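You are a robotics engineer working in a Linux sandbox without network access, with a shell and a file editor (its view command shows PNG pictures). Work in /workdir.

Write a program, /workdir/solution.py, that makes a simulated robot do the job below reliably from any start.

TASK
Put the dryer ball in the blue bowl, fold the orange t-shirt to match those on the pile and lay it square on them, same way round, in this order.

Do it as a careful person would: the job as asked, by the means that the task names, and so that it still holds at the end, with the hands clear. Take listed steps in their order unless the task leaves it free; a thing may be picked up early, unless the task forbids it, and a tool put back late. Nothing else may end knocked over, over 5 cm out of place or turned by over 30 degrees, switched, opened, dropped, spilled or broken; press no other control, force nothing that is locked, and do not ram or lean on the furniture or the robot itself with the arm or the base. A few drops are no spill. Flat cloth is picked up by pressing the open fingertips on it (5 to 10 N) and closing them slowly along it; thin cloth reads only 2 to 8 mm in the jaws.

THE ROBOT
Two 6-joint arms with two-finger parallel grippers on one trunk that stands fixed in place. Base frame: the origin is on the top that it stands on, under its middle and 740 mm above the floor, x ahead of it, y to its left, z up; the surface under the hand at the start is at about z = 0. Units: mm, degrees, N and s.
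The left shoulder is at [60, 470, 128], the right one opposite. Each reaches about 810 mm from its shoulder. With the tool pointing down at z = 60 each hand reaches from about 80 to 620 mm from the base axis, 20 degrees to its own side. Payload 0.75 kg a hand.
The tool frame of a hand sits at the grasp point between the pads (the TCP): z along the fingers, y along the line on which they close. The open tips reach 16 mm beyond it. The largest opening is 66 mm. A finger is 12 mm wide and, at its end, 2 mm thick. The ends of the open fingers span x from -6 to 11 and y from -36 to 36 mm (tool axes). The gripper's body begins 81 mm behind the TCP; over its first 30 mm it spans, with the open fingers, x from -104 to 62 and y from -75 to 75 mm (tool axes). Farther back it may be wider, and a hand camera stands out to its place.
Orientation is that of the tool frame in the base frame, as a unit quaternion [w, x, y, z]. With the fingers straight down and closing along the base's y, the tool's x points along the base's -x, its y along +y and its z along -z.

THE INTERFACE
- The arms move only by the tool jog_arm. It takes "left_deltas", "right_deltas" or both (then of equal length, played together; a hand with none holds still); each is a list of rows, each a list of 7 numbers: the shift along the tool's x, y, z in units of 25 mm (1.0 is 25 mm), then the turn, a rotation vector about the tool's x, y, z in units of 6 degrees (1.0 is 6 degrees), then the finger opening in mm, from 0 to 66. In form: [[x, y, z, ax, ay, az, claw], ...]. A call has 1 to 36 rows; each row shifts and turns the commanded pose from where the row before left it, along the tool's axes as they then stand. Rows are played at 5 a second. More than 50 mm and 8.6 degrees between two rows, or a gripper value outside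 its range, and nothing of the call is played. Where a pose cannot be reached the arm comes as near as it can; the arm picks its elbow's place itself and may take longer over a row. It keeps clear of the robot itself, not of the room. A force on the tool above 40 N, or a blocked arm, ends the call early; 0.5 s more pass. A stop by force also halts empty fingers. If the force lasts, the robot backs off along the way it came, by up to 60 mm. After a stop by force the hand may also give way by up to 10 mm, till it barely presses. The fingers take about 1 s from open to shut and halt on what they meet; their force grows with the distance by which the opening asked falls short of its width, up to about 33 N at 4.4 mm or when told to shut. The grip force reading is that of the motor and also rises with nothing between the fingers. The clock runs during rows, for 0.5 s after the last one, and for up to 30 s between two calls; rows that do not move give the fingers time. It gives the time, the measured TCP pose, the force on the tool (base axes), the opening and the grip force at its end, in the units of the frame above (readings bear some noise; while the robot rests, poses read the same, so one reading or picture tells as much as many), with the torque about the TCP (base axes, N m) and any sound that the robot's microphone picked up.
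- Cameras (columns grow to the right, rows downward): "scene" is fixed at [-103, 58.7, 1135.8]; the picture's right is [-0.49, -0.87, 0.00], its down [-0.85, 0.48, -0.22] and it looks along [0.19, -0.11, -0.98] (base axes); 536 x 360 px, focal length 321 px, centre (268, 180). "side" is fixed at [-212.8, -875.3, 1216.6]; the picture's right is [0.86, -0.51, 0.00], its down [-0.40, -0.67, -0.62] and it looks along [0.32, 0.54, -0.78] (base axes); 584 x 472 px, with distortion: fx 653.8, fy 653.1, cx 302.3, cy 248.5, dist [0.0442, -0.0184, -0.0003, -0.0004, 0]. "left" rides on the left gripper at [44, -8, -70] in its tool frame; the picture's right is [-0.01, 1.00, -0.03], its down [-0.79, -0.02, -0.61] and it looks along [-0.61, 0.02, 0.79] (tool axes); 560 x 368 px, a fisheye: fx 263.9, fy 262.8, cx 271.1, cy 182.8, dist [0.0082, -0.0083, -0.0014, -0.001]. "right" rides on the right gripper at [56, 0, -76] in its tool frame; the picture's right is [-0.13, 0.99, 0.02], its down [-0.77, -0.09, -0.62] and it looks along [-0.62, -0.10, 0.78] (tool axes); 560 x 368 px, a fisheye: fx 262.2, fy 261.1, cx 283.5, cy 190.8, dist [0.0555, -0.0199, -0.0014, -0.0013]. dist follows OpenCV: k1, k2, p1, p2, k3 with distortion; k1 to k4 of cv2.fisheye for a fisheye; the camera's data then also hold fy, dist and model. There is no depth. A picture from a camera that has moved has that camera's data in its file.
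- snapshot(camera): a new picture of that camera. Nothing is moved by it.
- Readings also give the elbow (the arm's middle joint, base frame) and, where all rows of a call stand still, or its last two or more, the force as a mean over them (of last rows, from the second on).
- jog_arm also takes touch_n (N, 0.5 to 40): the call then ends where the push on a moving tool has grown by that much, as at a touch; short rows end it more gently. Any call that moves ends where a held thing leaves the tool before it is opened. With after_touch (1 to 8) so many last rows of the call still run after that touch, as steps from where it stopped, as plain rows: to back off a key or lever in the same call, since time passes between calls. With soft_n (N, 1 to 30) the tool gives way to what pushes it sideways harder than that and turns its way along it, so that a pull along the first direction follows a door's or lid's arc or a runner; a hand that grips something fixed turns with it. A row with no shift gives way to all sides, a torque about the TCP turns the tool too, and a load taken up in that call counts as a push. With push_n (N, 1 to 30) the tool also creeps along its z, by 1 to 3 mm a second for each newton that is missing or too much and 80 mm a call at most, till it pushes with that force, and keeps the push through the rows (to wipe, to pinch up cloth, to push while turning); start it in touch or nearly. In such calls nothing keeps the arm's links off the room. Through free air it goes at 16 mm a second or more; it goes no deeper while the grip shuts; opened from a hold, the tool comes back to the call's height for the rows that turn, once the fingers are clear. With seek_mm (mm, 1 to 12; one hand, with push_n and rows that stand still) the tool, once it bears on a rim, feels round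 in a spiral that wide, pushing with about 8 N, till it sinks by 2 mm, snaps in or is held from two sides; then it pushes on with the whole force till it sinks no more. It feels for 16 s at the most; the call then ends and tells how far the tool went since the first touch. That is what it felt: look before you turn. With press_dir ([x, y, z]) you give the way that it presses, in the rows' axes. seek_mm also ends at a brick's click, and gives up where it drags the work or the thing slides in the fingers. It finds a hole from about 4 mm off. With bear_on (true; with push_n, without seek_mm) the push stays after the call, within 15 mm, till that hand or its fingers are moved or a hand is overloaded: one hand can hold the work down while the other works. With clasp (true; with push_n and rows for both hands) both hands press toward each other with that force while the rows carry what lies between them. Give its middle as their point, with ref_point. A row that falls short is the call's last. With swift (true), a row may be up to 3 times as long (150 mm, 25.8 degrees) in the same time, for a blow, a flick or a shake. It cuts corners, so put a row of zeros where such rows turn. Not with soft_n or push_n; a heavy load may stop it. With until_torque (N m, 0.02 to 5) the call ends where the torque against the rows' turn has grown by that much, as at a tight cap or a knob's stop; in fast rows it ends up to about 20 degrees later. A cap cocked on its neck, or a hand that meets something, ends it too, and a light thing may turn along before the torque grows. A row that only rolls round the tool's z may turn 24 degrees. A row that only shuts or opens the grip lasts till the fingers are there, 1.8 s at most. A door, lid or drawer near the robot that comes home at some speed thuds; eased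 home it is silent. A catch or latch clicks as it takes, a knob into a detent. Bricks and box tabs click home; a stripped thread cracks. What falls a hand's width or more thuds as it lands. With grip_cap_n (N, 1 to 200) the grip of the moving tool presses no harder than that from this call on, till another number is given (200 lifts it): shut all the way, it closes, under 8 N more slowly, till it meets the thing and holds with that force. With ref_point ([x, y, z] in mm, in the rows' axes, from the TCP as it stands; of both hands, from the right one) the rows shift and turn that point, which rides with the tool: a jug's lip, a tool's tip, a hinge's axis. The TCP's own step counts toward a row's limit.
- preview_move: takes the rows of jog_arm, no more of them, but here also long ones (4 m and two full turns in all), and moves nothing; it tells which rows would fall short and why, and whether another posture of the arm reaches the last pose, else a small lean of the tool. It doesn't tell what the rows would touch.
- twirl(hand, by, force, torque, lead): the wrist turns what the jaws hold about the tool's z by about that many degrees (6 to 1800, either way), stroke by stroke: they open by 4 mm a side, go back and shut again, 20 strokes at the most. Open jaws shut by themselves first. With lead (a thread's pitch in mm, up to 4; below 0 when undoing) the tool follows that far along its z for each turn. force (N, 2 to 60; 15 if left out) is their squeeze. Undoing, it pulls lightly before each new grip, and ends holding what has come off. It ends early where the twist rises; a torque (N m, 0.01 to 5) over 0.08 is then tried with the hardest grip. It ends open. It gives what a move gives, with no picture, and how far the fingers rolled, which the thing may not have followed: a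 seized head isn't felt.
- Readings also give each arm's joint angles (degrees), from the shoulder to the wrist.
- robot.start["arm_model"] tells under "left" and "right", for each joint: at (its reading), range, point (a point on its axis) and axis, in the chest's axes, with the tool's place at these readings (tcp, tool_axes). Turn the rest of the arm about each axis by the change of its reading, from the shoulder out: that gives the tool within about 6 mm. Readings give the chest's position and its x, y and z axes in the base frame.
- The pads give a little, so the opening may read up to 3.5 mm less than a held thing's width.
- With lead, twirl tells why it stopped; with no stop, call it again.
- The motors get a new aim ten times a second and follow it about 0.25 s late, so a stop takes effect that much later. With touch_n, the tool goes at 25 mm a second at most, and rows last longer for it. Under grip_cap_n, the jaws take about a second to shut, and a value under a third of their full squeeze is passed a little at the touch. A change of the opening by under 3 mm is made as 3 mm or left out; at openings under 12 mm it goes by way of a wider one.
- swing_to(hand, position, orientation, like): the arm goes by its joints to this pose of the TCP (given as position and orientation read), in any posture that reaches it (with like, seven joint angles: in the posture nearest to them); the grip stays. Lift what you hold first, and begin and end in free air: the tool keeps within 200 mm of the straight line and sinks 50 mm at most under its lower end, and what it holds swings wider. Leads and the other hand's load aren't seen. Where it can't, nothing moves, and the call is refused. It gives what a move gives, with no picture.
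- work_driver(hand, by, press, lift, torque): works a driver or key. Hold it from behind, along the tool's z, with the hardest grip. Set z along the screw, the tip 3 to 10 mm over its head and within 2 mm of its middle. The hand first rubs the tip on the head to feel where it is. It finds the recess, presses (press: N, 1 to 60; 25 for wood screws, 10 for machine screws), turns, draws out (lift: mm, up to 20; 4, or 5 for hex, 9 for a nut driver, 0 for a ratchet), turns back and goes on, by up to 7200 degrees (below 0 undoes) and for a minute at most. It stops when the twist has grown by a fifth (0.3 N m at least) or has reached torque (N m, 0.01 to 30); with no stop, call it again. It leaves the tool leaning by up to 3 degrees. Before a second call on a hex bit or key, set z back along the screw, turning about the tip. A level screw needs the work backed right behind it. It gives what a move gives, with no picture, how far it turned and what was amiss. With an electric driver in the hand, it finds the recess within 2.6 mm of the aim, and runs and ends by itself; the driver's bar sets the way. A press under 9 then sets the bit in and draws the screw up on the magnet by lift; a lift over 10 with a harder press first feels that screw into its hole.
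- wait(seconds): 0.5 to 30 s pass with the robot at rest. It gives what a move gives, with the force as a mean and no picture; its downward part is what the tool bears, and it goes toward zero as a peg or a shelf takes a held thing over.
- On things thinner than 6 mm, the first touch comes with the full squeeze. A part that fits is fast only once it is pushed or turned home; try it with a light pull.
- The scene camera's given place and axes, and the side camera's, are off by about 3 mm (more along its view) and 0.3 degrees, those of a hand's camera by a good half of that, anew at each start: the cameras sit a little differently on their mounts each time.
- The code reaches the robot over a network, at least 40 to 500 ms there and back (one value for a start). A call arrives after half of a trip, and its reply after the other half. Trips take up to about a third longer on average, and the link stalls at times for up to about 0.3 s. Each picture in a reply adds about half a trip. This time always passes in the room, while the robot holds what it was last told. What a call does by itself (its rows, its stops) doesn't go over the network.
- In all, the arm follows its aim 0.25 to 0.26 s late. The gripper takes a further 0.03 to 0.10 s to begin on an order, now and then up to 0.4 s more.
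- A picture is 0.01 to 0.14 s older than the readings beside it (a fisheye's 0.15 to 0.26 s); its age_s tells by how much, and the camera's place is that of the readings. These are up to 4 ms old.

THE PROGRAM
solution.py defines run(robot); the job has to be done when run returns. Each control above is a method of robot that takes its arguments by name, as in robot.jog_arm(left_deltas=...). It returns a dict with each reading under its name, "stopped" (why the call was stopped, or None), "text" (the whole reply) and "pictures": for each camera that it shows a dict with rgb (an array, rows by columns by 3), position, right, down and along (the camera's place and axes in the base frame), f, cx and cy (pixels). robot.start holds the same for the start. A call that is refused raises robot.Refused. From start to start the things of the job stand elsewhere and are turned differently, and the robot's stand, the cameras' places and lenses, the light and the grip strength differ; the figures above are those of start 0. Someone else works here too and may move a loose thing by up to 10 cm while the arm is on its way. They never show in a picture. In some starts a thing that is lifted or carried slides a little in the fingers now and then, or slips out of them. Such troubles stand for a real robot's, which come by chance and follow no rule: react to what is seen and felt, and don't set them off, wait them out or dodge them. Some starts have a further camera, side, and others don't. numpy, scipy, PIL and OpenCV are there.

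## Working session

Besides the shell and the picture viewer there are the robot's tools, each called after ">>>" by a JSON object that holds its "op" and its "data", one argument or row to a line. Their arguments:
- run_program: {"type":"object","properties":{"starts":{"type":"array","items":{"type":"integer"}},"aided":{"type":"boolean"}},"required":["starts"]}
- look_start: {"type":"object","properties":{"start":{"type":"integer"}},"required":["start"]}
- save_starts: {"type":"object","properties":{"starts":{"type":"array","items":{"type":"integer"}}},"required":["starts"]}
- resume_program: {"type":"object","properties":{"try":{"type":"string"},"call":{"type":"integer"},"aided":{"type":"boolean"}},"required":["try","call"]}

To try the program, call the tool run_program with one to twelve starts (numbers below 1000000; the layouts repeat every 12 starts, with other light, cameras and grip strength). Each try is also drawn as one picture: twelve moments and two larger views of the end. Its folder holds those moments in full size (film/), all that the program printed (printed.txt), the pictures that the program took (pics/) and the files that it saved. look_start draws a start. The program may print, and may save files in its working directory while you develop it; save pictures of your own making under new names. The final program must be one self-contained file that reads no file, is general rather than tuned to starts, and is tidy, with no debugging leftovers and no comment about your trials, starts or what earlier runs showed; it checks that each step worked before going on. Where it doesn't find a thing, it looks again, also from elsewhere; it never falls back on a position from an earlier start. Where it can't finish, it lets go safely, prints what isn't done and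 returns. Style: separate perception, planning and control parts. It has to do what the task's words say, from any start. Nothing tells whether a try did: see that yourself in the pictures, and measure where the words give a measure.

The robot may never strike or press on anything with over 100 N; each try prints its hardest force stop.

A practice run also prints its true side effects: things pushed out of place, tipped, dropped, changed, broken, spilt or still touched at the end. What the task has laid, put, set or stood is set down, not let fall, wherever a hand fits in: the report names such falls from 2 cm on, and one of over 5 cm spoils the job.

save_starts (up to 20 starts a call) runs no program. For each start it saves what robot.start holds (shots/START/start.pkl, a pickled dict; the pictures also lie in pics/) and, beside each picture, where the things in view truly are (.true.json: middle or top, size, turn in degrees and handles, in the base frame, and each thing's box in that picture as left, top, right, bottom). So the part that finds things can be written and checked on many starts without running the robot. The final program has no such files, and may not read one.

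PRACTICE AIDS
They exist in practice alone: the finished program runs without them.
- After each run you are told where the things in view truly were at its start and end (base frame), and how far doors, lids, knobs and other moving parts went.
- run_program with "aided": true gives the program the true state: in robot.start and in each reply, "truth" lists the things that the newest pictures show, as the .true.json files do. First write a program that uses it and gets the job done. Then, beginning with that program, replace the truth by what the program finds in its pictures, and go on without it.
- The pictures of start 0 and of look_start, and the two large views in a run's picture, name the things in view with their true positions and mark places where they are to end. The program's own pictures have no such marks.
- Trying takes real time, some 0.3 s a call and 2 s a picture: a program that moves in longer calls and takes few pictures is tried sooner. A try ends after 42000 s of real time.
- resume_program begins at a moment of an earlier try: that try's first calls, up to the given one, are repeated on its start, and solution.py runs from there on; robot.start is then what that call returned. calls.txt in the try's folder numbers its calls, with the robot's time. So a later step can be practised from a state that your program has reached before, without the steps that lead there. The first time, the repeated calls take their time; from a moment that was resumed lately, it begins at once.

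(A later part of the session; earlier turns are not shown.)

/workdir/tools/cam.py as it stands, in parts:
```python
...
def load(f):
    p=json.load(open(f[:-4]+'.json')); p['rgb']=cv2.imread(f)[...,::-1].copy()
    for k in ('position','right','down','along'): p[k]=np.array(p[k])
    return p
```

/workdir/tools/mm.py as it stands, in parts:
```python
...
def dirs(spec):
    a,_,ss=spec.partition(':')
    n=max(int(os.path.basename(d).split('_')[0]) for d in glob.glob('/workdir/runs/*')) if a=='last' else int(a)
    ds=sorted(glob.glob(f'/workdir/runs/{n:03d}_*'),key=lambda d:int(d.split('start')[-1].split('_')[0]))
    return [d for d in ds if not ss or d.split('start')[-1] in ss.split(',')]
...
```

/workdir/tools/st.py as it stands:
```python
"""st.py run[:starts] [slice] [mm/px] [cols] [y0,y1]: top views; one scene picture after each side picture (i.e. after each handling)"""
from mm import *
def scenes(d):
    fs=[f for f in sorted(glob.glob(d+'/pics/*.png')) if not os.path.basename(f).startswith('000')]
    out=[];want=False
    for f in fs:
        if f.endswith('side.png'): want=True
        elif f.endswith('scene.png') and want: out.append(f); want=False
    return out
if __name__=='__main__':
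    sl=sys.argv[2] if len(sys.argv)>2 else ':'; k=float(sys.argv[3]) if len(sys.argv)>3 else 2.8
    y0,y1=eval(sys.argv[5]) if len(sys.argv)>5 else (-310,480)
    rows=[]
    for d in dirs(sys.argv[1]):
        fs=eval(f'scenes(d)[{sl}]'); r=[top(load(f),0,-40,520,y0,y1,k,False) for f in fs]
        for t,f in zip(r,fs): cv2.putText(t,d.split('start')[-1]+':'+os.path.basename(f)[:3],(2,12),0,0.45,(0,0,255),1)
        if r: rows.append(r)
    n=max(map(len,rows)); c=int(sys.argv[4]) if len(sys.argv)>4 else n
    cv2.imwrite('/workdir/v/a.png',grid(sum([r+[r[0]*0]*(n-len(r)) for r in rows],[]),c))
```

View /workdir/v/a.png

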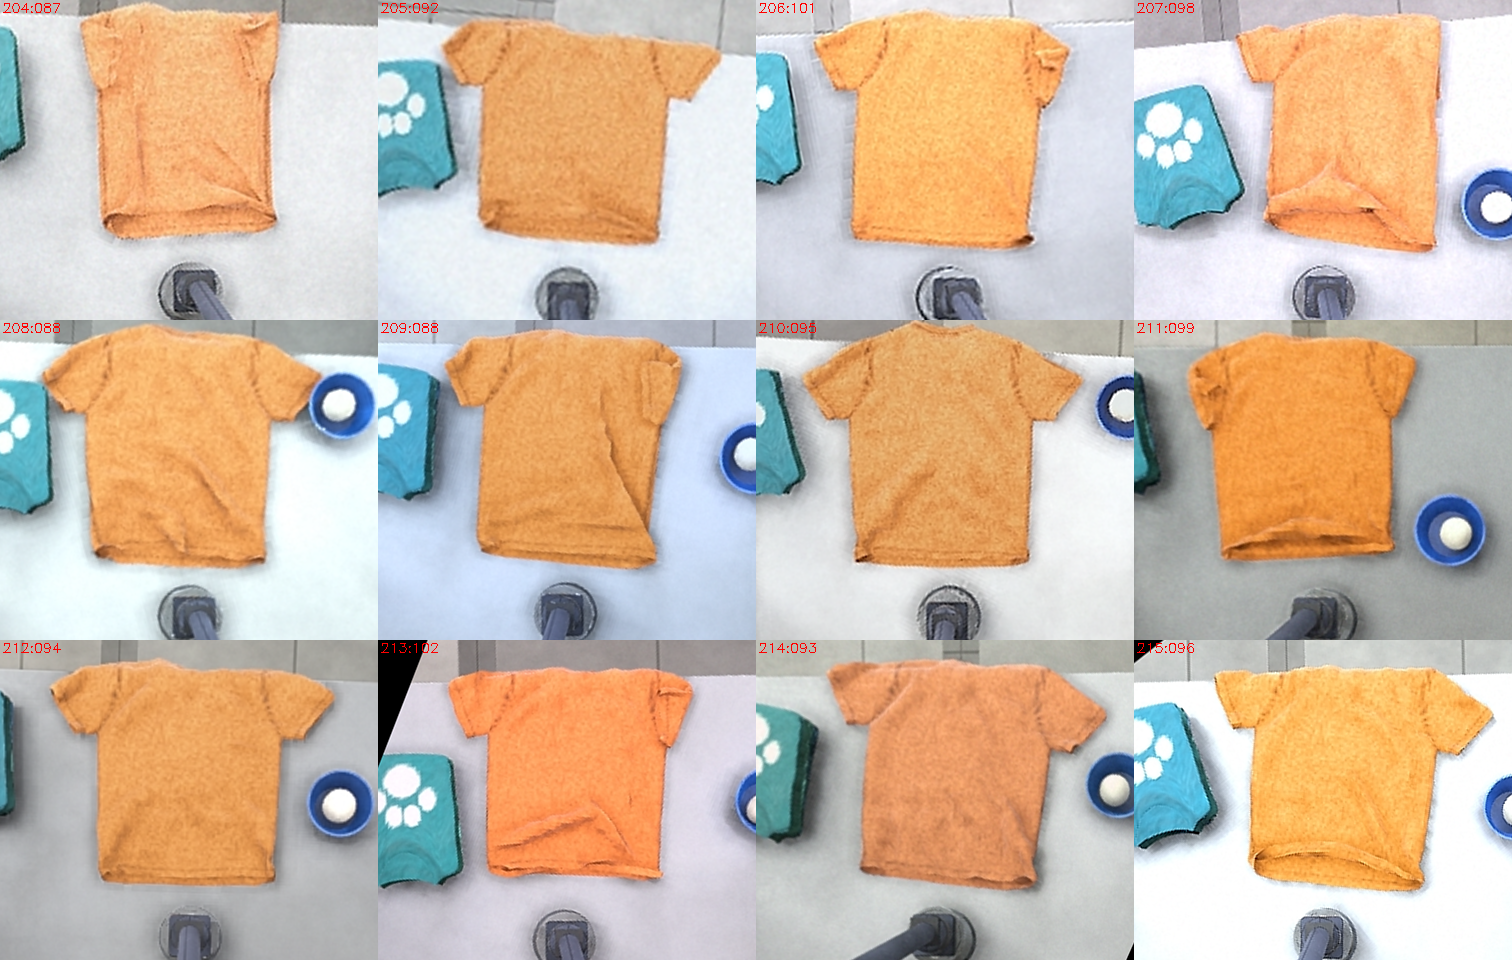

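```bash
cd /workdir/tools; rm -f ../v/a.png; python3 st.py 14 1:2 2.4 6 -330,330; cp ../v/a.png /tmp/t/1.png; python3 st.py 17 0:1 2.4 6 -330,330; python3 -c "
import cv2,numpy as np
cv2.imwrite('../v/a.png',np.vstack([cv2.imread('/tmp/t/1.png'),cv2.imread('../v/a.png')]))"; d=$(ls -d ../runs/014_* | head -1); sed -n '/^def spreading/,/^def arch/p' $d/solution.py
```

```text
def spreading(shirt, body, room):
    """Lift the shirt by its hem, let it down beyond the table's edge and draw it in over that."""
    frame, place, spots = body.frame, room.folding_place(), []
    near_hem = frame.to_local(shirt.outline.points)[:, 0] < 80
    for side in (1, -1):
        corner = farthest(shirt.outline, side * frame.across - frame.along, near_hem)
        spots.append(corner + 11 * frame.along - 17 * side * frame.across)
    half, brink = np.linalg.norm(spots[0] - spots[1]) / 2, -room.overhang(place.origin)
    grips, paths = {}, {}
    for hand, spot in share_out(spots, spots).items():
        grips[hand] = Grip(spot, standing_turn(hand, spot, frame.angle, 10), 34.0)
        inward = place.angle - 90 * SIDE[hand]
        paths[hand] = [Waypoint(at_height(spot + 60 * frame.along, 200))]
        paths[hand] += [Waypoint(place.point(along, half * SIDE[hand], z), tool(inward, 10, inward))
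                        for along, z in ((brink - 90, 470), (brink + 30, 455), (brink + 30, 250),
                                         (brink - 40, 95), (90, 55), (22, 30), (14, 10))]
    return Handling(grips, paths, np.zeros(2))


def edge_grip(hand, edge, outward, depth, beyond, least_lean=0):
    """One finger stays on the cloth, depth inside an edge; the other sweeps the edge up to it."""
    held = edge[:2] - depth * outward
    turn = standing_turn(hand, held + outward * (depth + beyond) / 2, bearing(outward), least_lean)
    closing = turn.apply([0.0, 1.0, 0.0])[:2]
    span = closing * (depth + beyond) / (closing @ outward)
    return Grip(held + span / 2, turn, min(np.linalg.norm(span), WIDE_OPEN), -span / 2)


def turn_over(grip, end, rise, tilt):
    """An arch from a grip to an end, on which the fingertips swing round to point back."""
    start = at_height(grip.spot + grip.slide, 4)
    back = bearing(start - end)
    skew = wrapped(yaw_of(grip.turn) - back - 90, 180)
    path = []
    for angle in range(30, 181, 30):
        cos, sin = heading(angle)
        share = np.clip((angle - 30) / 130, 0, 1)
        turn = swung(tilt * share, back) * Rotation.from_euler("z", -skew * share, degrees=True)
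        tip = start + (end - start) * (1 - cos) / 2 + rise * np.linalg.norm(end - start) / 2 * sin * UP
        path.append(Waypoint(tip, turn * grip.turn, speed=130))
    return path


def side_fold(shirt, frame, hand, width, room, depth=20, tilt=25):
    """Fold a hand's side in: that hand takes the sleeve, the other one the corner of the hem."""
    side, other = SIDE[hand], HANDS[1 - HANDS.index(hand)]
    along, out = (frame.to_local(shirt.outline.points) * [1, side]).T
    usable = (along > 220) & (room.clearance(shirt.outline.points) > 10)
    usable &= room.overhang(shirt.outline.points) < -14
    cuff = np.argmax(np.where(usable, out - 0.1 * np.abs(along - 330), 0))
    holds = {other: (26, out[np.abs(along - 26) < 10].max(), depth, 10, 14, tilt),
             hand: (along[cuff] - 4, out[cuff], 28, 6, 18, 30)}
    grips, paths = {}, {}
    for holder, (at, edge, depth, beyond, z, tilt) in holds.items():
        grips[holder] = edge_grip(holder, frame.point(at, side * edge), side * frame.across, depth, beyond)
        flap = edge - depth - width / 2
        paths[holder] = turn_over(grips[holder], frame.point(at, side * (width / 2 - flap), z), 0.85, tilt)
    return Handling(grips, paths, -side * frame.across)


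def end_grips(shirt, box, depth, leans):
    """Grips near both corners of the end of a box from which its frame points away."""
    along, across = box.frame.to_local(shirt.outline.points).T
    grips = {}
    for hand, lean in zip(HANDS, leans):
        side = SIDE[hand] * np.sign(box.frame.across[1])
        out = (side * across[np.abs(along + box.length / 2 - depth - 10) < 10]).max() - 19
        end = along[np.abs(side * across - out) < 7].min()
        grips[hand] = edge_grip(hand, box.frame.point(end, side * out), -box.frame.along, depth, 10, lean)
    return grips


def half_fold(shirt, strip, length, rise=0.75):
    """Lay the hem over toward the collar, so that the collar's half has a given length."""
    grips, paths = end_grips(shirt, strip, 24, (30, 30)), {}
    crease = strip.length / 2 - length + 10
    for hand, grip in grips.items():
        along, across = strip.frame.to_local(grip.spot + grip.slide)
        paths[hand] = turn_over(grip, strip.frame.point(2 * crease - along, across, 26), rise, 35)
    return Handling(grips, paths, strip.frame.along)


def dragging(edge, outward, distance, z=0.0):
    """Draw the parcel outward by one hand at the middle of an edge."""
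    hand = nearest_hand(edge)
    grip = edge_grip(hand, edge, outward, 20, 12)
    start = grip.spot + grip.slide
    turn = swung(25, bearing(-outward)) * grip.turn
    return Handling({hand: grip}, {hand: [Waypoint(at_height(start + distance * outward, z + 12), turn,
                                                   speed=70)]}, outward)


def stacking(shirt, parcel, pile, depth=36, over=15):
    """Lift the parcel, which lies face down, by its collar end and lay it face up on the pile."""
    grips, paths = end_grips(shirt, parcel, depth, (14, 40)), {}
    for hand, grip in grips.items():
        along, across = parcel.frame.to_local(grip.spot + grip.slide)
        hang = parcel.length / 2 - along
        fold = Frame(pile.frame.point(parcel.length / 2, -across), pile.frame.angle)
        turn = Rotation.from_euler("z", wrapped(fold.angle - parcel.frame.angle - 180), degrees=True)
        turn *= grip.turn
        high = PILE_TOP + hang + 35
        paths[hand] = [Waypoint(parcel.frame.point(along + share * hang, across, z), speed=140)
                       for share, z in ((0.2, 0.55 * hang), (0.7, hang), (0.7, high))]
        paths[hand].append(Waypoint(fold.point(over, 0, high), turn, speed=140))
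        tilt = np.interp(reach(hand, fold.point(-hang, 0)), (140, 290), (0, 40))
        for back, up in ((0, 1.1), (0.06, 0.95), (0.35, 0.78), (0.68, 0.5), (0.92, 0.22), (1, 0.1)):
            tip = fold.point(over - back * hang, 0, PILE_TOP + 4 + up * hang)
            paths[hand].append(Waypoint(tip, swung(tilt * back, fold.angle) * turn,
                                        speed=110 if back else 20))
        paths[hand].append(Waypoint(fold.point(-hang, 0, PILE_TOP + 16), speed=50))
    return Handling(grips, paths, -pile.frame.along)


def slid(pile, angle):
    """The pile after it has gone sideways, by an angle, round a point behind its collar."""
    arm = Frame(pile.frame.point(-SLIDE_RADIUS, 0), pile.frame.angle + angle)
    return pile._replace(frame=Frame(arm.point(SLIDE_RADIUS, 0), arm.angle))


def slide_needed(pile, reaches):
    """The angle by which the pile must slide for the right hand to reach over its far corner."""
    for angle in range(0, -29, -1):
        frame = slid(pile, angle).frame
        corner = frame.point(pile.length / 2 + 20, 16 - pile.width / 2, PILE_TOP + 220)
        if reaches(corner, tool(frame.angle + 90, 40, frame.angle + 90)):
            return angle
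    raise Setback("the pile is too far from the right hand")


def sliding(pile, angle):
    """The path on which two open fingertips slide the pile by its lowest shirt."""
    side = np.sign(angle)

    def behind(share, gap, z, speed):
        frame = slid(pile, share * angle).frame
        ahead = frame.angle + 90 * side
        return Waypoint(frame.point(22, -side * (pile.width / 2 + 9 + gap), z), tool(ahead, 28, ahead),
                        WIDE_OPEN, speed)

    return [behind(0, 42, 45, 220), behind(0, 24, 9, 70),
            *(behind(share, 0, 9, 50) for share in (0, 1 / 3, 2 / 3, 1)), behind(1, 35, 20, 90)]


# ======================================================================================
# Control
# ======================================================================================

ROWS_PER_SECOND, ROWS_PER_CALL = 5, 36
SHIFT_UNIT, TURN_UNIT = 25.0, 6.0
LONGEST_SHIFT, LONGEST_TURN = 46.0, 8.3


class Slip(Setback):
    """What the fingers held has left them."""


class Arm:
    """What is known of one arm: its last command, its readings and its calibration."""

    def __init__(self, hand, reply):
        self.hand = hand
        self.calibration = Calibration(hand)
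        self.read(reply)
        self.adopt_reading()
        self.opening = min(self.width, WIDE_OPEN)

    def read(self, reply):
        w, x, y, z = reply[self.hand + "_orientation"]
        turn = Rotation.from_quat([x, y, z, w])
        self.reading = np.array(reply[self.hand + "_position"]) + turn.apply(TCP_TO_TIP), turn
        self.force = np.array(reply[self.hand + "_ft_force"], float)
        self.width = float(reply[self.hand + "_grip_width"])

    def adopt_reading(self):
        self.command = self.reading

    @property
    def tip(self):
        return self.calibration.corrected(*self.reading)[0]

    @property
    def goal(self):
        return Waypoint(*self.calibration.corrected(*self.command), self.opening)

    @property
    def lag(self):
        """How far sideways the fingertips have come to rest from their command."""
        return np.clip((self.reading[0] - self.command[0])[:2], -6, 6)

    @property
    def stiffness(self):
        """Newtons for each mm by which the fingertips are commanded into the table."""
        return float(np.clip(1.2 * (510 / reach(self.hand, self.tip)) ** 2.5, 0.5, 4.0))

    def command_for(self, tip, turn):
        """The pose to command for a true one, leaned as the reach demands; None if out of reach."""
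        outward = reach_bearing(self.hand, tip)
        for lean in sorted(range(-40, 100, 2), key=abs):
            command = self.calibration.corrected(tip, swung(lean, outward) * turn, -1)
            if Posture(self.hand, *command).feasible():
                return command
        return None

    def rows_needed(self, command, speed, swift):
        shift = np.linalg.norm(command[0] - self.command[0])
        turn = np.degrees((self.command[1].inv() * command[1]).magnitude())
        fewest = max(shift / LONGEST_SHIFT, turn / LONGEST_TURN) / (2 if swift else 1)
        return int(np.ceil(max(shift * ROWS_PER_SECOND / speed, fewest, 1)))

    def rows_to(self, command, opening, count):
        """Rows that lead evenly to a new command, which then counts as given."""
        (tip, turn), first_opening = self.command, self.opening
        stride = (command[0] - tip) / count
        spin = (turn.inv() * command[1]).as_rotvec(degrees=True) / count
        step = Rotation.from_rotvec(spin, degrees=True)
        rows = []
        for width in np.linspace(first_opening, opening, count + 1)[1:]:
            shift = turn.inv().apply(stride) + TCP_TO_TIP - step.apply(TCP_TO_TIP)
            rows.append(np.r_[shift / SHIFT_UNIT, spin / TURN_UNIT, width].tolist())
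            turn = turn * step
        self.command, self.opening = command, opening
        return rows


class Rig:
    """The robot's two arms and its cameras."""

    def __init__(self, robot):
        self.robot = robot
        self.arms = {hand: Arm(hand, robot.start) for hand in HANDS}

    def picture(self, camera, outline=None, z=CLOTH_LEVEL, spread=2.5):
        """A new picture. A hand camera first calibrates its arm on the shirt's outline, if given."""
        picture = Picture(self.robot.snapshot(camera=camera)["pictures"][camera])
        arm = self.arms.get(camera)
        if arm and outline:
            arm.calibration.observe_outline(*arm.reading, picture.position, shirt_edge_rays(picture),
                                            outline, z, spread)
        if arm:
            picture.displace(*arm.calibration.error(*arm.reading))
        return picture

    def travel(self, goals, height=TRAVEL_HEIGHT):
        self.move({hand: route(hand, self.arms[hand].goal, goal, height)
                   for hand, goal in goals.items()})

    def park(self):
        goals = {hand: parked(hand) for hand, arm in self.arms.items()
                 if np.linalg.norm(arm.tip - parked(hand).tip) > 30}
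        if goals:
            self.travel(goals)

    def move(self, paths, **options):
        """Lead the hands through their waypoints, in step with each other."""
        rows = {hand: [] for hand in paths}
        legs = {hand: self._legs(hand, path) for hand, path in paths.items()}
        for index in range(max(map(len, legs.values()))):
            leg = {hand: own[min(index, len(own) - 1)] for hand, own in legs.items()}
            count = max(self.arms[hand].rows_needed(command, speed, options.get("swift"))
                        for hand, (command, _, speed) in leg.items())
            for hand, (command, opening, _) in leg.items():
                rows[hand] += self.arms[hand].rows_to(command, opening, count)
        self._play(rows, options)

    def _legs(self, hand, path):
        arm = self.arms[hand]
        last, legs = arm.goal, []
        for waypoint in path:
            last = Waypoint(*(old if new is None else new for old, new in zip(last, waypoint)))
            command = arm.command_for(last.tip, last.turn)
            if command is None:
                raise Setback(f"the {hand} hand cannot reach {np.round(last.tip)}")
            legs.append((command, last.opening, last.speed))
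        return legs

    def _play(self, rows, options):
        for first in range(0, max(map(len, rows.values())), ROWS_PER_CALL):
            part = {hand + "_deltas": own[first:first + ROWS_PER_CALL] for hand, own in rows.items()}
            reply = self.robot.jog_arm(**part, **options)
            for arm in self.arms.values():
                arm.read(reply)
            if reply["stopped"] or "out of reach" in reply["text"]:
                for hand in rows:
                    self.arms[hand].adopt_reading()
                reason = reply["stopped"] or "out of reach"
                raise (Slip if "left the tool" in reason else Setback)(f"a move was cut short ({reason})")

    def press(self, spots, level=1.0, force=9.0):
        """Lower the fingertips to a surface at about this level until each hand bears on it."""
        paths = {}
        for hand, spot in spots.items():
            arm = self.arms[hand]
            aim = np.asarray(spot)[:2] - arm.lag
            paths[hand] = [Waypoint(at_height(aim, arm.goal.tip[2] - 4), speed=60),
                           Waypoint(at_height(aim, level + 12), speed=120),
                           Waypoint(at_height(aim, level - force / arm.stiffness), speed=50)]
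        for _ in range(6):
            self.move(paths)
            lacking = {hand: force - self.arms[hand].force[2] for hand in spots}
            paths = {hand: [Waypoint(self.arms[hand].goal.tip
                                     - UP * (lack / self.arms[hand].stiffness + 1.5 * (lack > 4)))]
                     for hand, lack in lacking.items() if not -7 < lack < 2.5}
            if not paths:
                return
        raise Setback("the fingertips did not come to rest on the surface")

    def feel_table(self, hand, spot):
        """Touch the bare table gently, to learn its height for this arm."""
        arm = self.arms[hand]
        self.travel({hand: Waypoint(at_height(spot, 24), tool(reach_bearing(hand, spot)), 20.0)})
        idle = arm.force[2]
        for z in np.arange(14.0, -40.0, -min(4.0, 8 / arm.stiffness)):
            self.move({hand: [Waypoint(at_height(spot, z), speed=50)]})
            if arm.force[2] > idle + 6:
                arm.calibration.observe_height(*arm.reading, 0.0)
                return
        raise Setback("the table was not felt")

    def pinch(self, grips, level=1.0):
        """Press the open fingertips on the cloth and close them slowly along it."""
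        self.press({hand: grip.spot for hand, grip in grips.items()}, level)
        pressed = {hand: self.arms[hand].goal for hand in grips}
        for _ in range(5):
            try:
                return self.move({hand: [
                    Waypoint(pressed[hand].tip + share * at_height(grip.slide, 0), pressed[hand].turn,
                             min((1 - share) * grip.opening, self.arms[hand].width))
                    for share in (0.25, 0.5, 0.75, 1, 1, 1)] for hand, grip in grips.items()})
            except Slip:
                continue  # A ridge of cloth may pop out while the rest is being gathered.
        raise Setback("the fingers could not be shut on the cloth")

    def let_go(self, hands, onward=(0.0, 0.0), opening=40.0):
        """Open the fingers and draw them off, stroking the cloth onward as far as there is room."""
        self.move({hand: [Waypoint(opening=opening)] for hand in hands})
        with suppress(Setback):
            self.withdraw(hands, 10, at_height(WIPE * np.asarray(onward), 5), 70)
        self.withdraw(hands, 30, 8 * UP, 110)

    def withdraw(self, hands, distance, shift, speed):
        """Draw the hands back along their fingers while shifting them."""
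        goals = {hand: self.arms[hand].goal for hand in hands}
        self.move({hand: [Waypoint(goal.tip + shift - distance * goal.turn.apply(UP), speed=speed)]
                   for hand, goal in goals.items()})
WIPE = 26


# ======================================================================================
# The job
# ======================================================================================

LOOKOUTS = [(290, 330), (120, 200), (300, 60), (300, -360), (120, -200), (300, -60)]
BALL_GRIP, FULL_GRIP = 14, 200


class Job:
    """The steps of the job; each one looks first and checks its result."""

    def __init__(self, robot):
        self.rig = Rig(robot)
        self.arms = self.rig.arms
        self.room = None

    # ---- looking ---------------------------------------------------------------------

    def search(self, finder, name, side, colour=None):
        """Find a thing in the scene picture, else from above with the hands.

        They look where its colour was glimpsed, or else all over the table, one side first.
        """
        self.rig.park()
        picture = self.rig.picture("scene")
        found = finder(picture)
        for lookout in sorted(LOOKOUTS, key=lambda spot: -side * spot[1]):
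            if found is not None:
                break
            spot = colour and glimpse(picture, colour, PILE_TOP)
            spot = lookout if spot is None else spot
            hand = nearest_hand(spot)
            self.rig.travel({other: viewpoint(hand, spot) if other == hand else parked(other)
                             for other in HANDS})
            picture = self.rig.picture(hand)
            found = finder(picture)
        self.rig.park()
        if found is None:
            raise Setback(f"{name} was not found")
        log("found", name, found)
        return found

    def locate_pile(self):
        return self.search(find_pile, "the pile", 1, teal)

    def locate_bowl(self):
        return self.search(find_bowl, "the blue bowl", -1, deep_blue)

    def look_at_shirt(self, z=CLOTH_LEVEL):
        """The shirt in the scene picture, filled in by the hand cameras where it is hidden."""
        self.rig.park()
        pictures = [self.rig.picture("scene")]
        shirt = Shirt(pictures, z)
        for lookout in LOOKOUTS:
            if shirt.area > 8000 and (len(shirt.cut_off) < 40 or len(pictures) > 2):
                return shirt
            spot = np.median(shirt.cut_off, axis=0) if len(shirt.cut_off) >= 40 else lookout
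            hand = nearest_hand(spot)
            self.rig.travel({hand: viewpoint(hand, np.clip(spot, (170, -400), (330, 400)))})
            pictures.append(self.rig.picture(hand, shirt.outline, z, spread=5.0))
            self.rig.park()
            shirt = Shirt(pictures, z)
        raise Setback("the orange t-shirt was not found")

    def survey(self):
        pile = self.locate_pile()
        bowl = self.locate_bowl()
        self.room = Room(self.search(find_front_edge, "the table's edge", -1), bowl, pile)

    # ---- the ball --------------------------------------------------------------------

    def put_ball_in_bowl(self):
        bowl = self.locate_bowl()
        ball = self.search(find_ball, "the dryer ball", 1)
        hand = nearest_hand(bowl.centre)
        if reach(hand, ball.centre) > 540 and nearest_hand(ball.centre) != hand:
            other = nearest_hand(ball.centre)
            spot = self.room.handover_spot(self.look_at_shirt())
            self.pick_ball(other, ball)
            self.carry_ball(other, spot)
            self.set_ball_down(other, spot, 0.0)
            ball = self.search(lambda picture: find_ball(picture, spot), "the dryer ball", 1)
        self.pick_ball(hand, ball)
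        self.carry_ball(hand, bowl.centre)
        self.set_ball_down(hand, bowl.centre, 3.0)

    def pick_ball(self, hand, ball):
        arm = self.arms[hand]
        for _ in range(4):
            yaw = reach_bearing(hand, ball.centre)
            turn = tool(yaw, -np.clip((200 - reach(hand, ball.centre)) / 4, 0, 20), yaw)
            self.rig.travel({hand: Waypoint(at_height(ball.centre, 72), turn, WIDE_OPEN)}, 95)
            ball = find_ball(self.rig.picture(hand), ball.centre)
            if ball is None:
                raise Setback("the dryer ball is no longer where it was")
            if np.linalg.norm(ball.centre - arm.tip[:2]) < 20:
                break
        spot = ball.centre - arm.lag
        self.rig.move({hand: [Waypoint(at_height(spot, 62), speed=50),
                              Waypoint(at_height(spot, ball.radius - 16), speed=70)]})
        self.rig.move({hand: [Waypoint(opening=0.0)] * 2}, grip_cap_n=BALL_GRIP)
        if arm.width < 40:
            raise Setback("the fingers missed the dryer ball")

    def carry_ball(self, hand, spot):
        goal = Waypoint(at_height(spot, 70), tool(reach_bearing(hand, spot)), speed=130)
        self.rig.travel({hand: goal}, 100)
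        if self.arms[hand].width < 35:
            raise Setback("the dryer ball slipped out")

    def set_ball_down(self, hand, spot, level):
        self.rig.press({hand: spot}, level + 12, force=8.0)
        self.rig.move({hand: [Waypoint(opening=WIDE_OPEN)] * 2}, grip_cap_n=FULL_GRIP)
        self.rig.move({hand: [Waypoint(self.arms[hand].goal.tip + 60 * UP, speed=80)]})

    # ---- the shirt -------------------------------------------------------------------

    def handle(self, shirt, handling, z=CLOTH_LEVEL, spread=2.5, level=1.0):
        grips, paths, onward = handling
        self.rig.travel({hand: Waypoint(at_height(grip.spot, z + 36), grip.turn, grip.opening)
                         for hand, grip in grips.items()})
        for hand in grips:
            self.rig.picture(hand, shirt.outline, z, spread)
        self.rig.pinch(grips, level)
        self.rig.move(paths)
        self.rig.picture("side")
        self.rig.let_go(grips, onward)

    def slide_pile(self, pile, angle):
        first, *rest = sliding(pile, angle)
        self.rig.travel({"left": first}, 130)
        self.rig.move({"left": rest})
        self.rig.travel({"left": parked("left")}, 140)
# ---------------- development only
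import os,time,pickle,builtins,traceback
np.set_printoptions(suppress=True,precision=1,linewidth=200)
def log(*a):
    with open('log.txt','a') as f: builtins.print(*a,file=f)
START=int(os.getcwd().split('start')[-1].split('_')[0]) if 'start' in os.getcwd() else 0
class Spy:
    def __init__(s,robot):
        s.r=robot; s.start=robot.start; s.Refused=robot.Refused; s.n=0; s.t0=time.time(); s.rig=None; s.truth=[]; s.ball=(0,0,0)
    def __getattr__(s,name):
        def call(**k):
            r=getattr(s.r,name)(**k); s.n+=1
            if name=='snapshot':
                s.truth=r.get('truth',[])
                for t in s.truth:
                    if t['name'].startswith('orange') and k['camera']=='scene': log('   truth',s.n,np.int_(t['own_corners']).tolist(),'neck',t['neck'],'open',t['lies_open'],'top',t['top_z'],'box',np.int_(t['corners'])[:,:2].tolist())
                    if t['name']=='dryer ball' and np.linalg.norm(np.subtract(t['centre'],s.ball))>1: s.ball=t['centre']; log('   true ball',t['centre'])
            elif 'time_s' in r and s.rig:
                who='/'.join([f.name for f in traceback.extract_stack()[:-1] if f.name not in('move','_play','travel')][-2:])
                out=[]
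                for h,a in s.rig.arms.items():
                    if h+'_deltas' in k or name!='jog_arm':
                        a.read(r); lean=np.degrees(np.arccos(-a.reading[1].as_matrix()[2,2]))
                        out.append(f"{h[0]}{np.int_(a.tip.round())} e{np.int_((a.reading[0]-a.command[0]).round())} F{np.int_(a.force.round())} w{a.width} L{lean:.0f}")
                log(' '.join(f"[{s.n} {r['time_s']:.0f}s/{time.time()-s.t0:.0f}] {who} {' | '.join(out)}".split()))
                extra=[l for l in r['text'].split('\n') if l and not l.startswith(('time_s','left_','right_','chest','left joints','right joints','stops so'))]
                if extra: log('   !!',extra)
            if s.rig:
                os.makedirs('st',exist_ok=True)
                pickle.dump({h:(a.command,a.opening,a.calibration.offsets,a.calibration.information,a.reading) for h,a in s.rig.arms.items()},open(f'st/{s.n}.pkl','wb'))
            return r
        return call
def resume(robot,tr,n):
    spy=Spy(robot); spy.n=n
    if 'left_position' not in spy.start: spy.start=spy.wait(seconds=0.5)
    rig=Rig(spy); spy.rig=rig
    for h,v in pickle.load(open(f'/workdir/runs/{tr}/st/{n}.pkl','rb')).items():
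        a=rig.arms[h]; a.command,a.opening,a.calibration.offsets,a.calibration.information=v[:4]
    return rig

Frame.__repr__=lambda f:f'F({f.origin},{f.angle:.1f})'
def spied(robot):
    spy=Spy(robot); job=Job(spy); spy.rig=job.rig; return job

def run(robot):
    try: go(robot)
    except Exception as e: log('FAIL',traceback.format_exc()); print('FAIL',repr(e)[:90])
def go(robot):
    global LEAN_COST,WIPE
    j=spied(robot); rig=j.rig; k=START%12
    j.survey(); spot=j.room.handover_spot(j.look_at_shirt())
    for h in HANDS:
        rig.feel_table(h,spot); rig.park()
    try: j.put_ball_in_bowl()
    except Setback: j.put_ball_in_bowl()
    room=j.room
    def do(sh,H,*a,z=4):
        j.handle(sh,H,*a); return j.look_at_shirt(z)
    sh=j.look_at_shirt(); sh=do(sh,stretching(sh,room),20,8)
    sh=do(sh,spreading(sh,fit_body(sh.outline),room))
    WIPE=[26,26,8][k%3]; LEAN_COST=[0.7,3,0.7,0.7][k%4]
    b=fit_body(sh.outline); log(b,b.frame.to_local(sh.outline.points).max(0),b.frame.to_local(sh.outline.points).min(0))
    for h in HANDS: sh=do(sh,side_fold(sh,b.frame,h,182,room,**[{},{},dict(depth=13,tilt=12),dict(depth=28,tilt=40)][k%4]))
    LEAN_COST=0.7
    strip=box_around(sh.mask,b.frame.angle); log('strip',strip)
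    sh=do(sh,half_fold(sh,strip,strip.length/2+12,rise=[0.75,0.55][k//2%2]),8,4,z=12)
    parcel=box_around(sh.mask,0); log('parcel',parcel); F=parcel.frame
    over=room.overhang(F.point(parcel.length/2,0))
    sh=do(sh,dragging(F.point(-parcel.length/2,0),-F.along,over+45),12,4,z=12)
    parcel=box_around(sh.mask,180); log('parcel',parcel); rig.picture('side')
    pile=home=j.locate_pile(); a=slide_needed(pile,rig.arms['right'].command_for); log('slide',a,slid(pile,a))
    if a: j.slide_pile(pile,a-1); pile=j.locate_pile()
    sh=do(sh,stacking(sh,parcel,pile),12,4,z=75); log('final',box_around(sh.mask,pile.frame.angle)); rig.picture('side')
    rig.travel({'left':viewpoint('left',pile.frame.origin)}); rig.picture('left'); rig.park()
    if a<-3: j.slide_pile(pile,1-a); rig.picture('scene')
```

View /workdir/v/a.png

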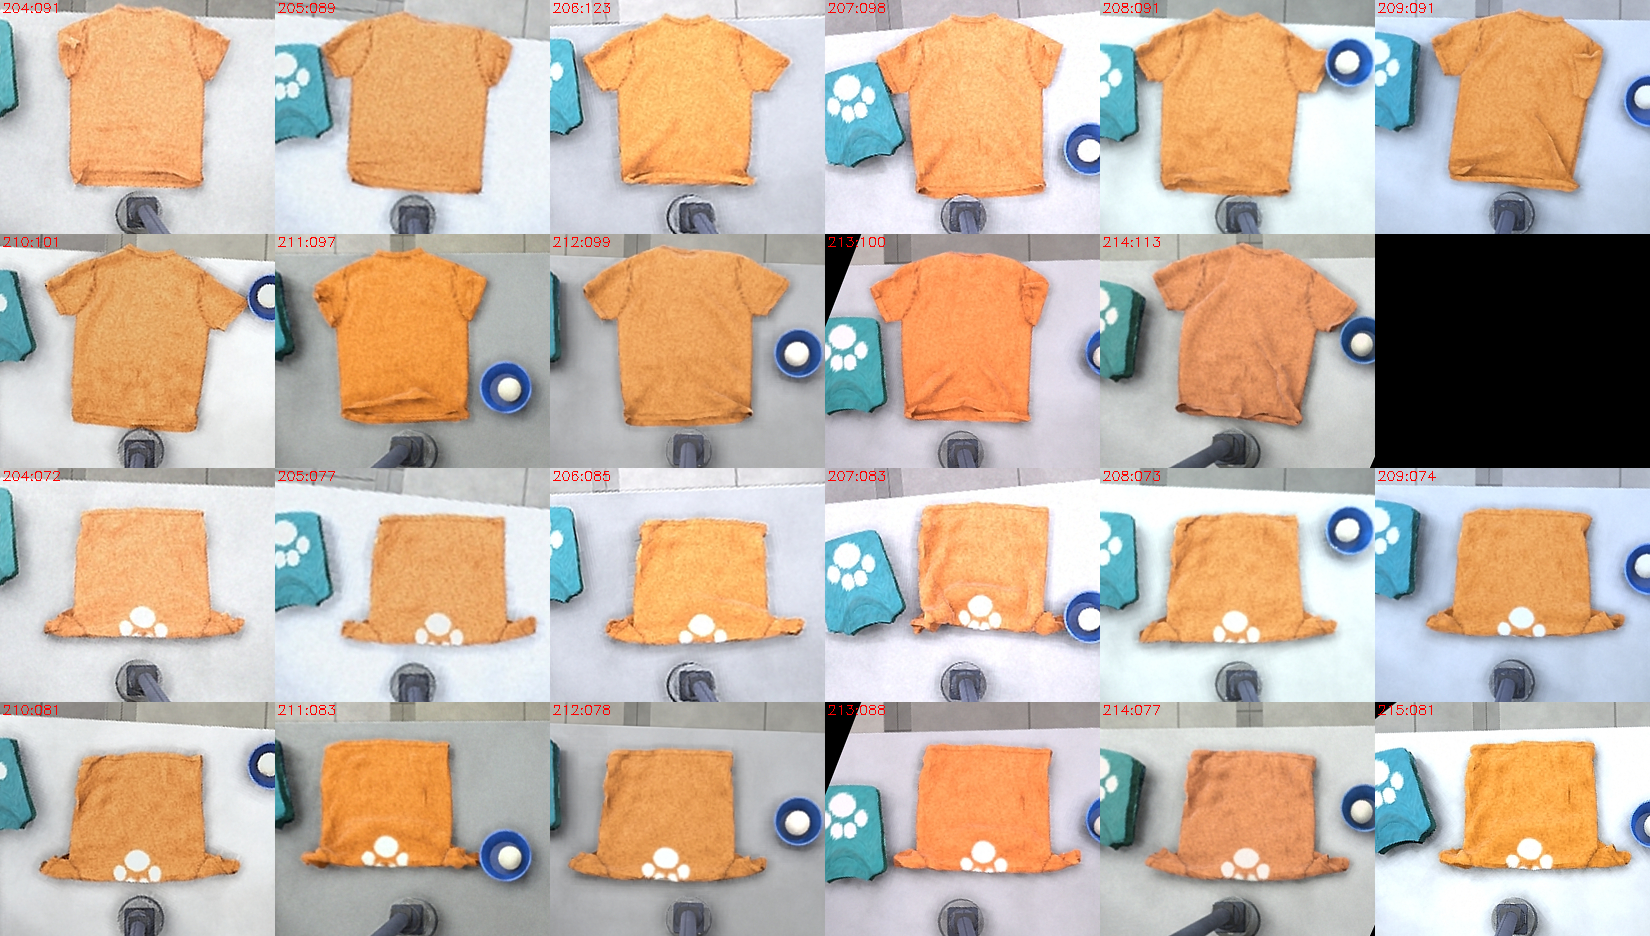

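```bash
cd /workdir/tools; rm -f ../v/a.png; python3 st.py 17 3:4 1.9 12 -150,150; cp ../v/a.png /tmp/t/1.png; python3 - <<'E'
from st import *
r=[]
for d in dirs('17'):
    k=int(d[-3:])%3; fs=scenes(d); i=4 if k==1 else 5
    r.append(top(load(fs[min(i,len(fs)-1)]),0,-40,520,-150,150,1.9,False))
cv2.imwrite('../v/a.png',np.vstack([cv2.imread('/tmp/t/1.png')[:240],np.hstack(r)[:220]]))
E
grep -h 'take/pinch' ../runs/017_start2*/log.txt | grep -o 'w[0-9.]*' | tr '\n' ' '
```

```text
w5.0 w4.2 w7.0 w6.5 w3.5 w2.0 w3.2 w2.8 w0.0 w2.0 w4.2 w4.2 w1.9 w7.0 w2.8 w2.1 w2.8 w2.8 w2.8 w2.0 w7.6 w7.0 w4.1 w4.4 w6.6 w2.9 w2.7 w2.6 w2.4 w3.4 w2.0 w2.0 w4.2 w7.5 w4.5 w4.5 w8.0 w2.9 w2.6 w2.6 w2.2 w3.8 w1.9 w2.9 w2.9 w3.8 w25.2 w24.9 w3.9 w4.5 w2.1 w3.0 w4.2 w2.1 w2.4 w1.8 w1.8 w2.4 w7.2 w8.4 w5.6 w4.2 w2.5 w8.5 w3.5 w2.7 w3.5 w3.5 w2.1 w2.7 w6.2 w0.0 w6.5 w4.3 w3.2 w6.5 w3.6 w2.5 w2.2 w2.5 w2.2 w2.2 w2.9 w2.9 w4.5 w3.9 w3.6 w3.5 w3.1 w2.8 w1.9 w3.2 w2.8 w3.4 w2.2 w0.0 w6.2 w4.1 w2.8 w2.3 w2.9 w2.3 w2.4 w3.6 w2.4 w2.2 w2.0 w2.4 w4.6 w5.0 w2.6 w4.0 w3.3 w2.3 w2.6 w3.6 w3.0 w3.0 w4.0 w4.3 w4.5 w4.9 w1.8 w3.5 w3.4 w2.2 w2.1 w2.6 w2.2 w2.5 w5.2 w0.0 w4.7 w4.3 w1.9 w3.1 w2.5 w2.2 w3.1 w4.0 w1.9 w0.0 
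```

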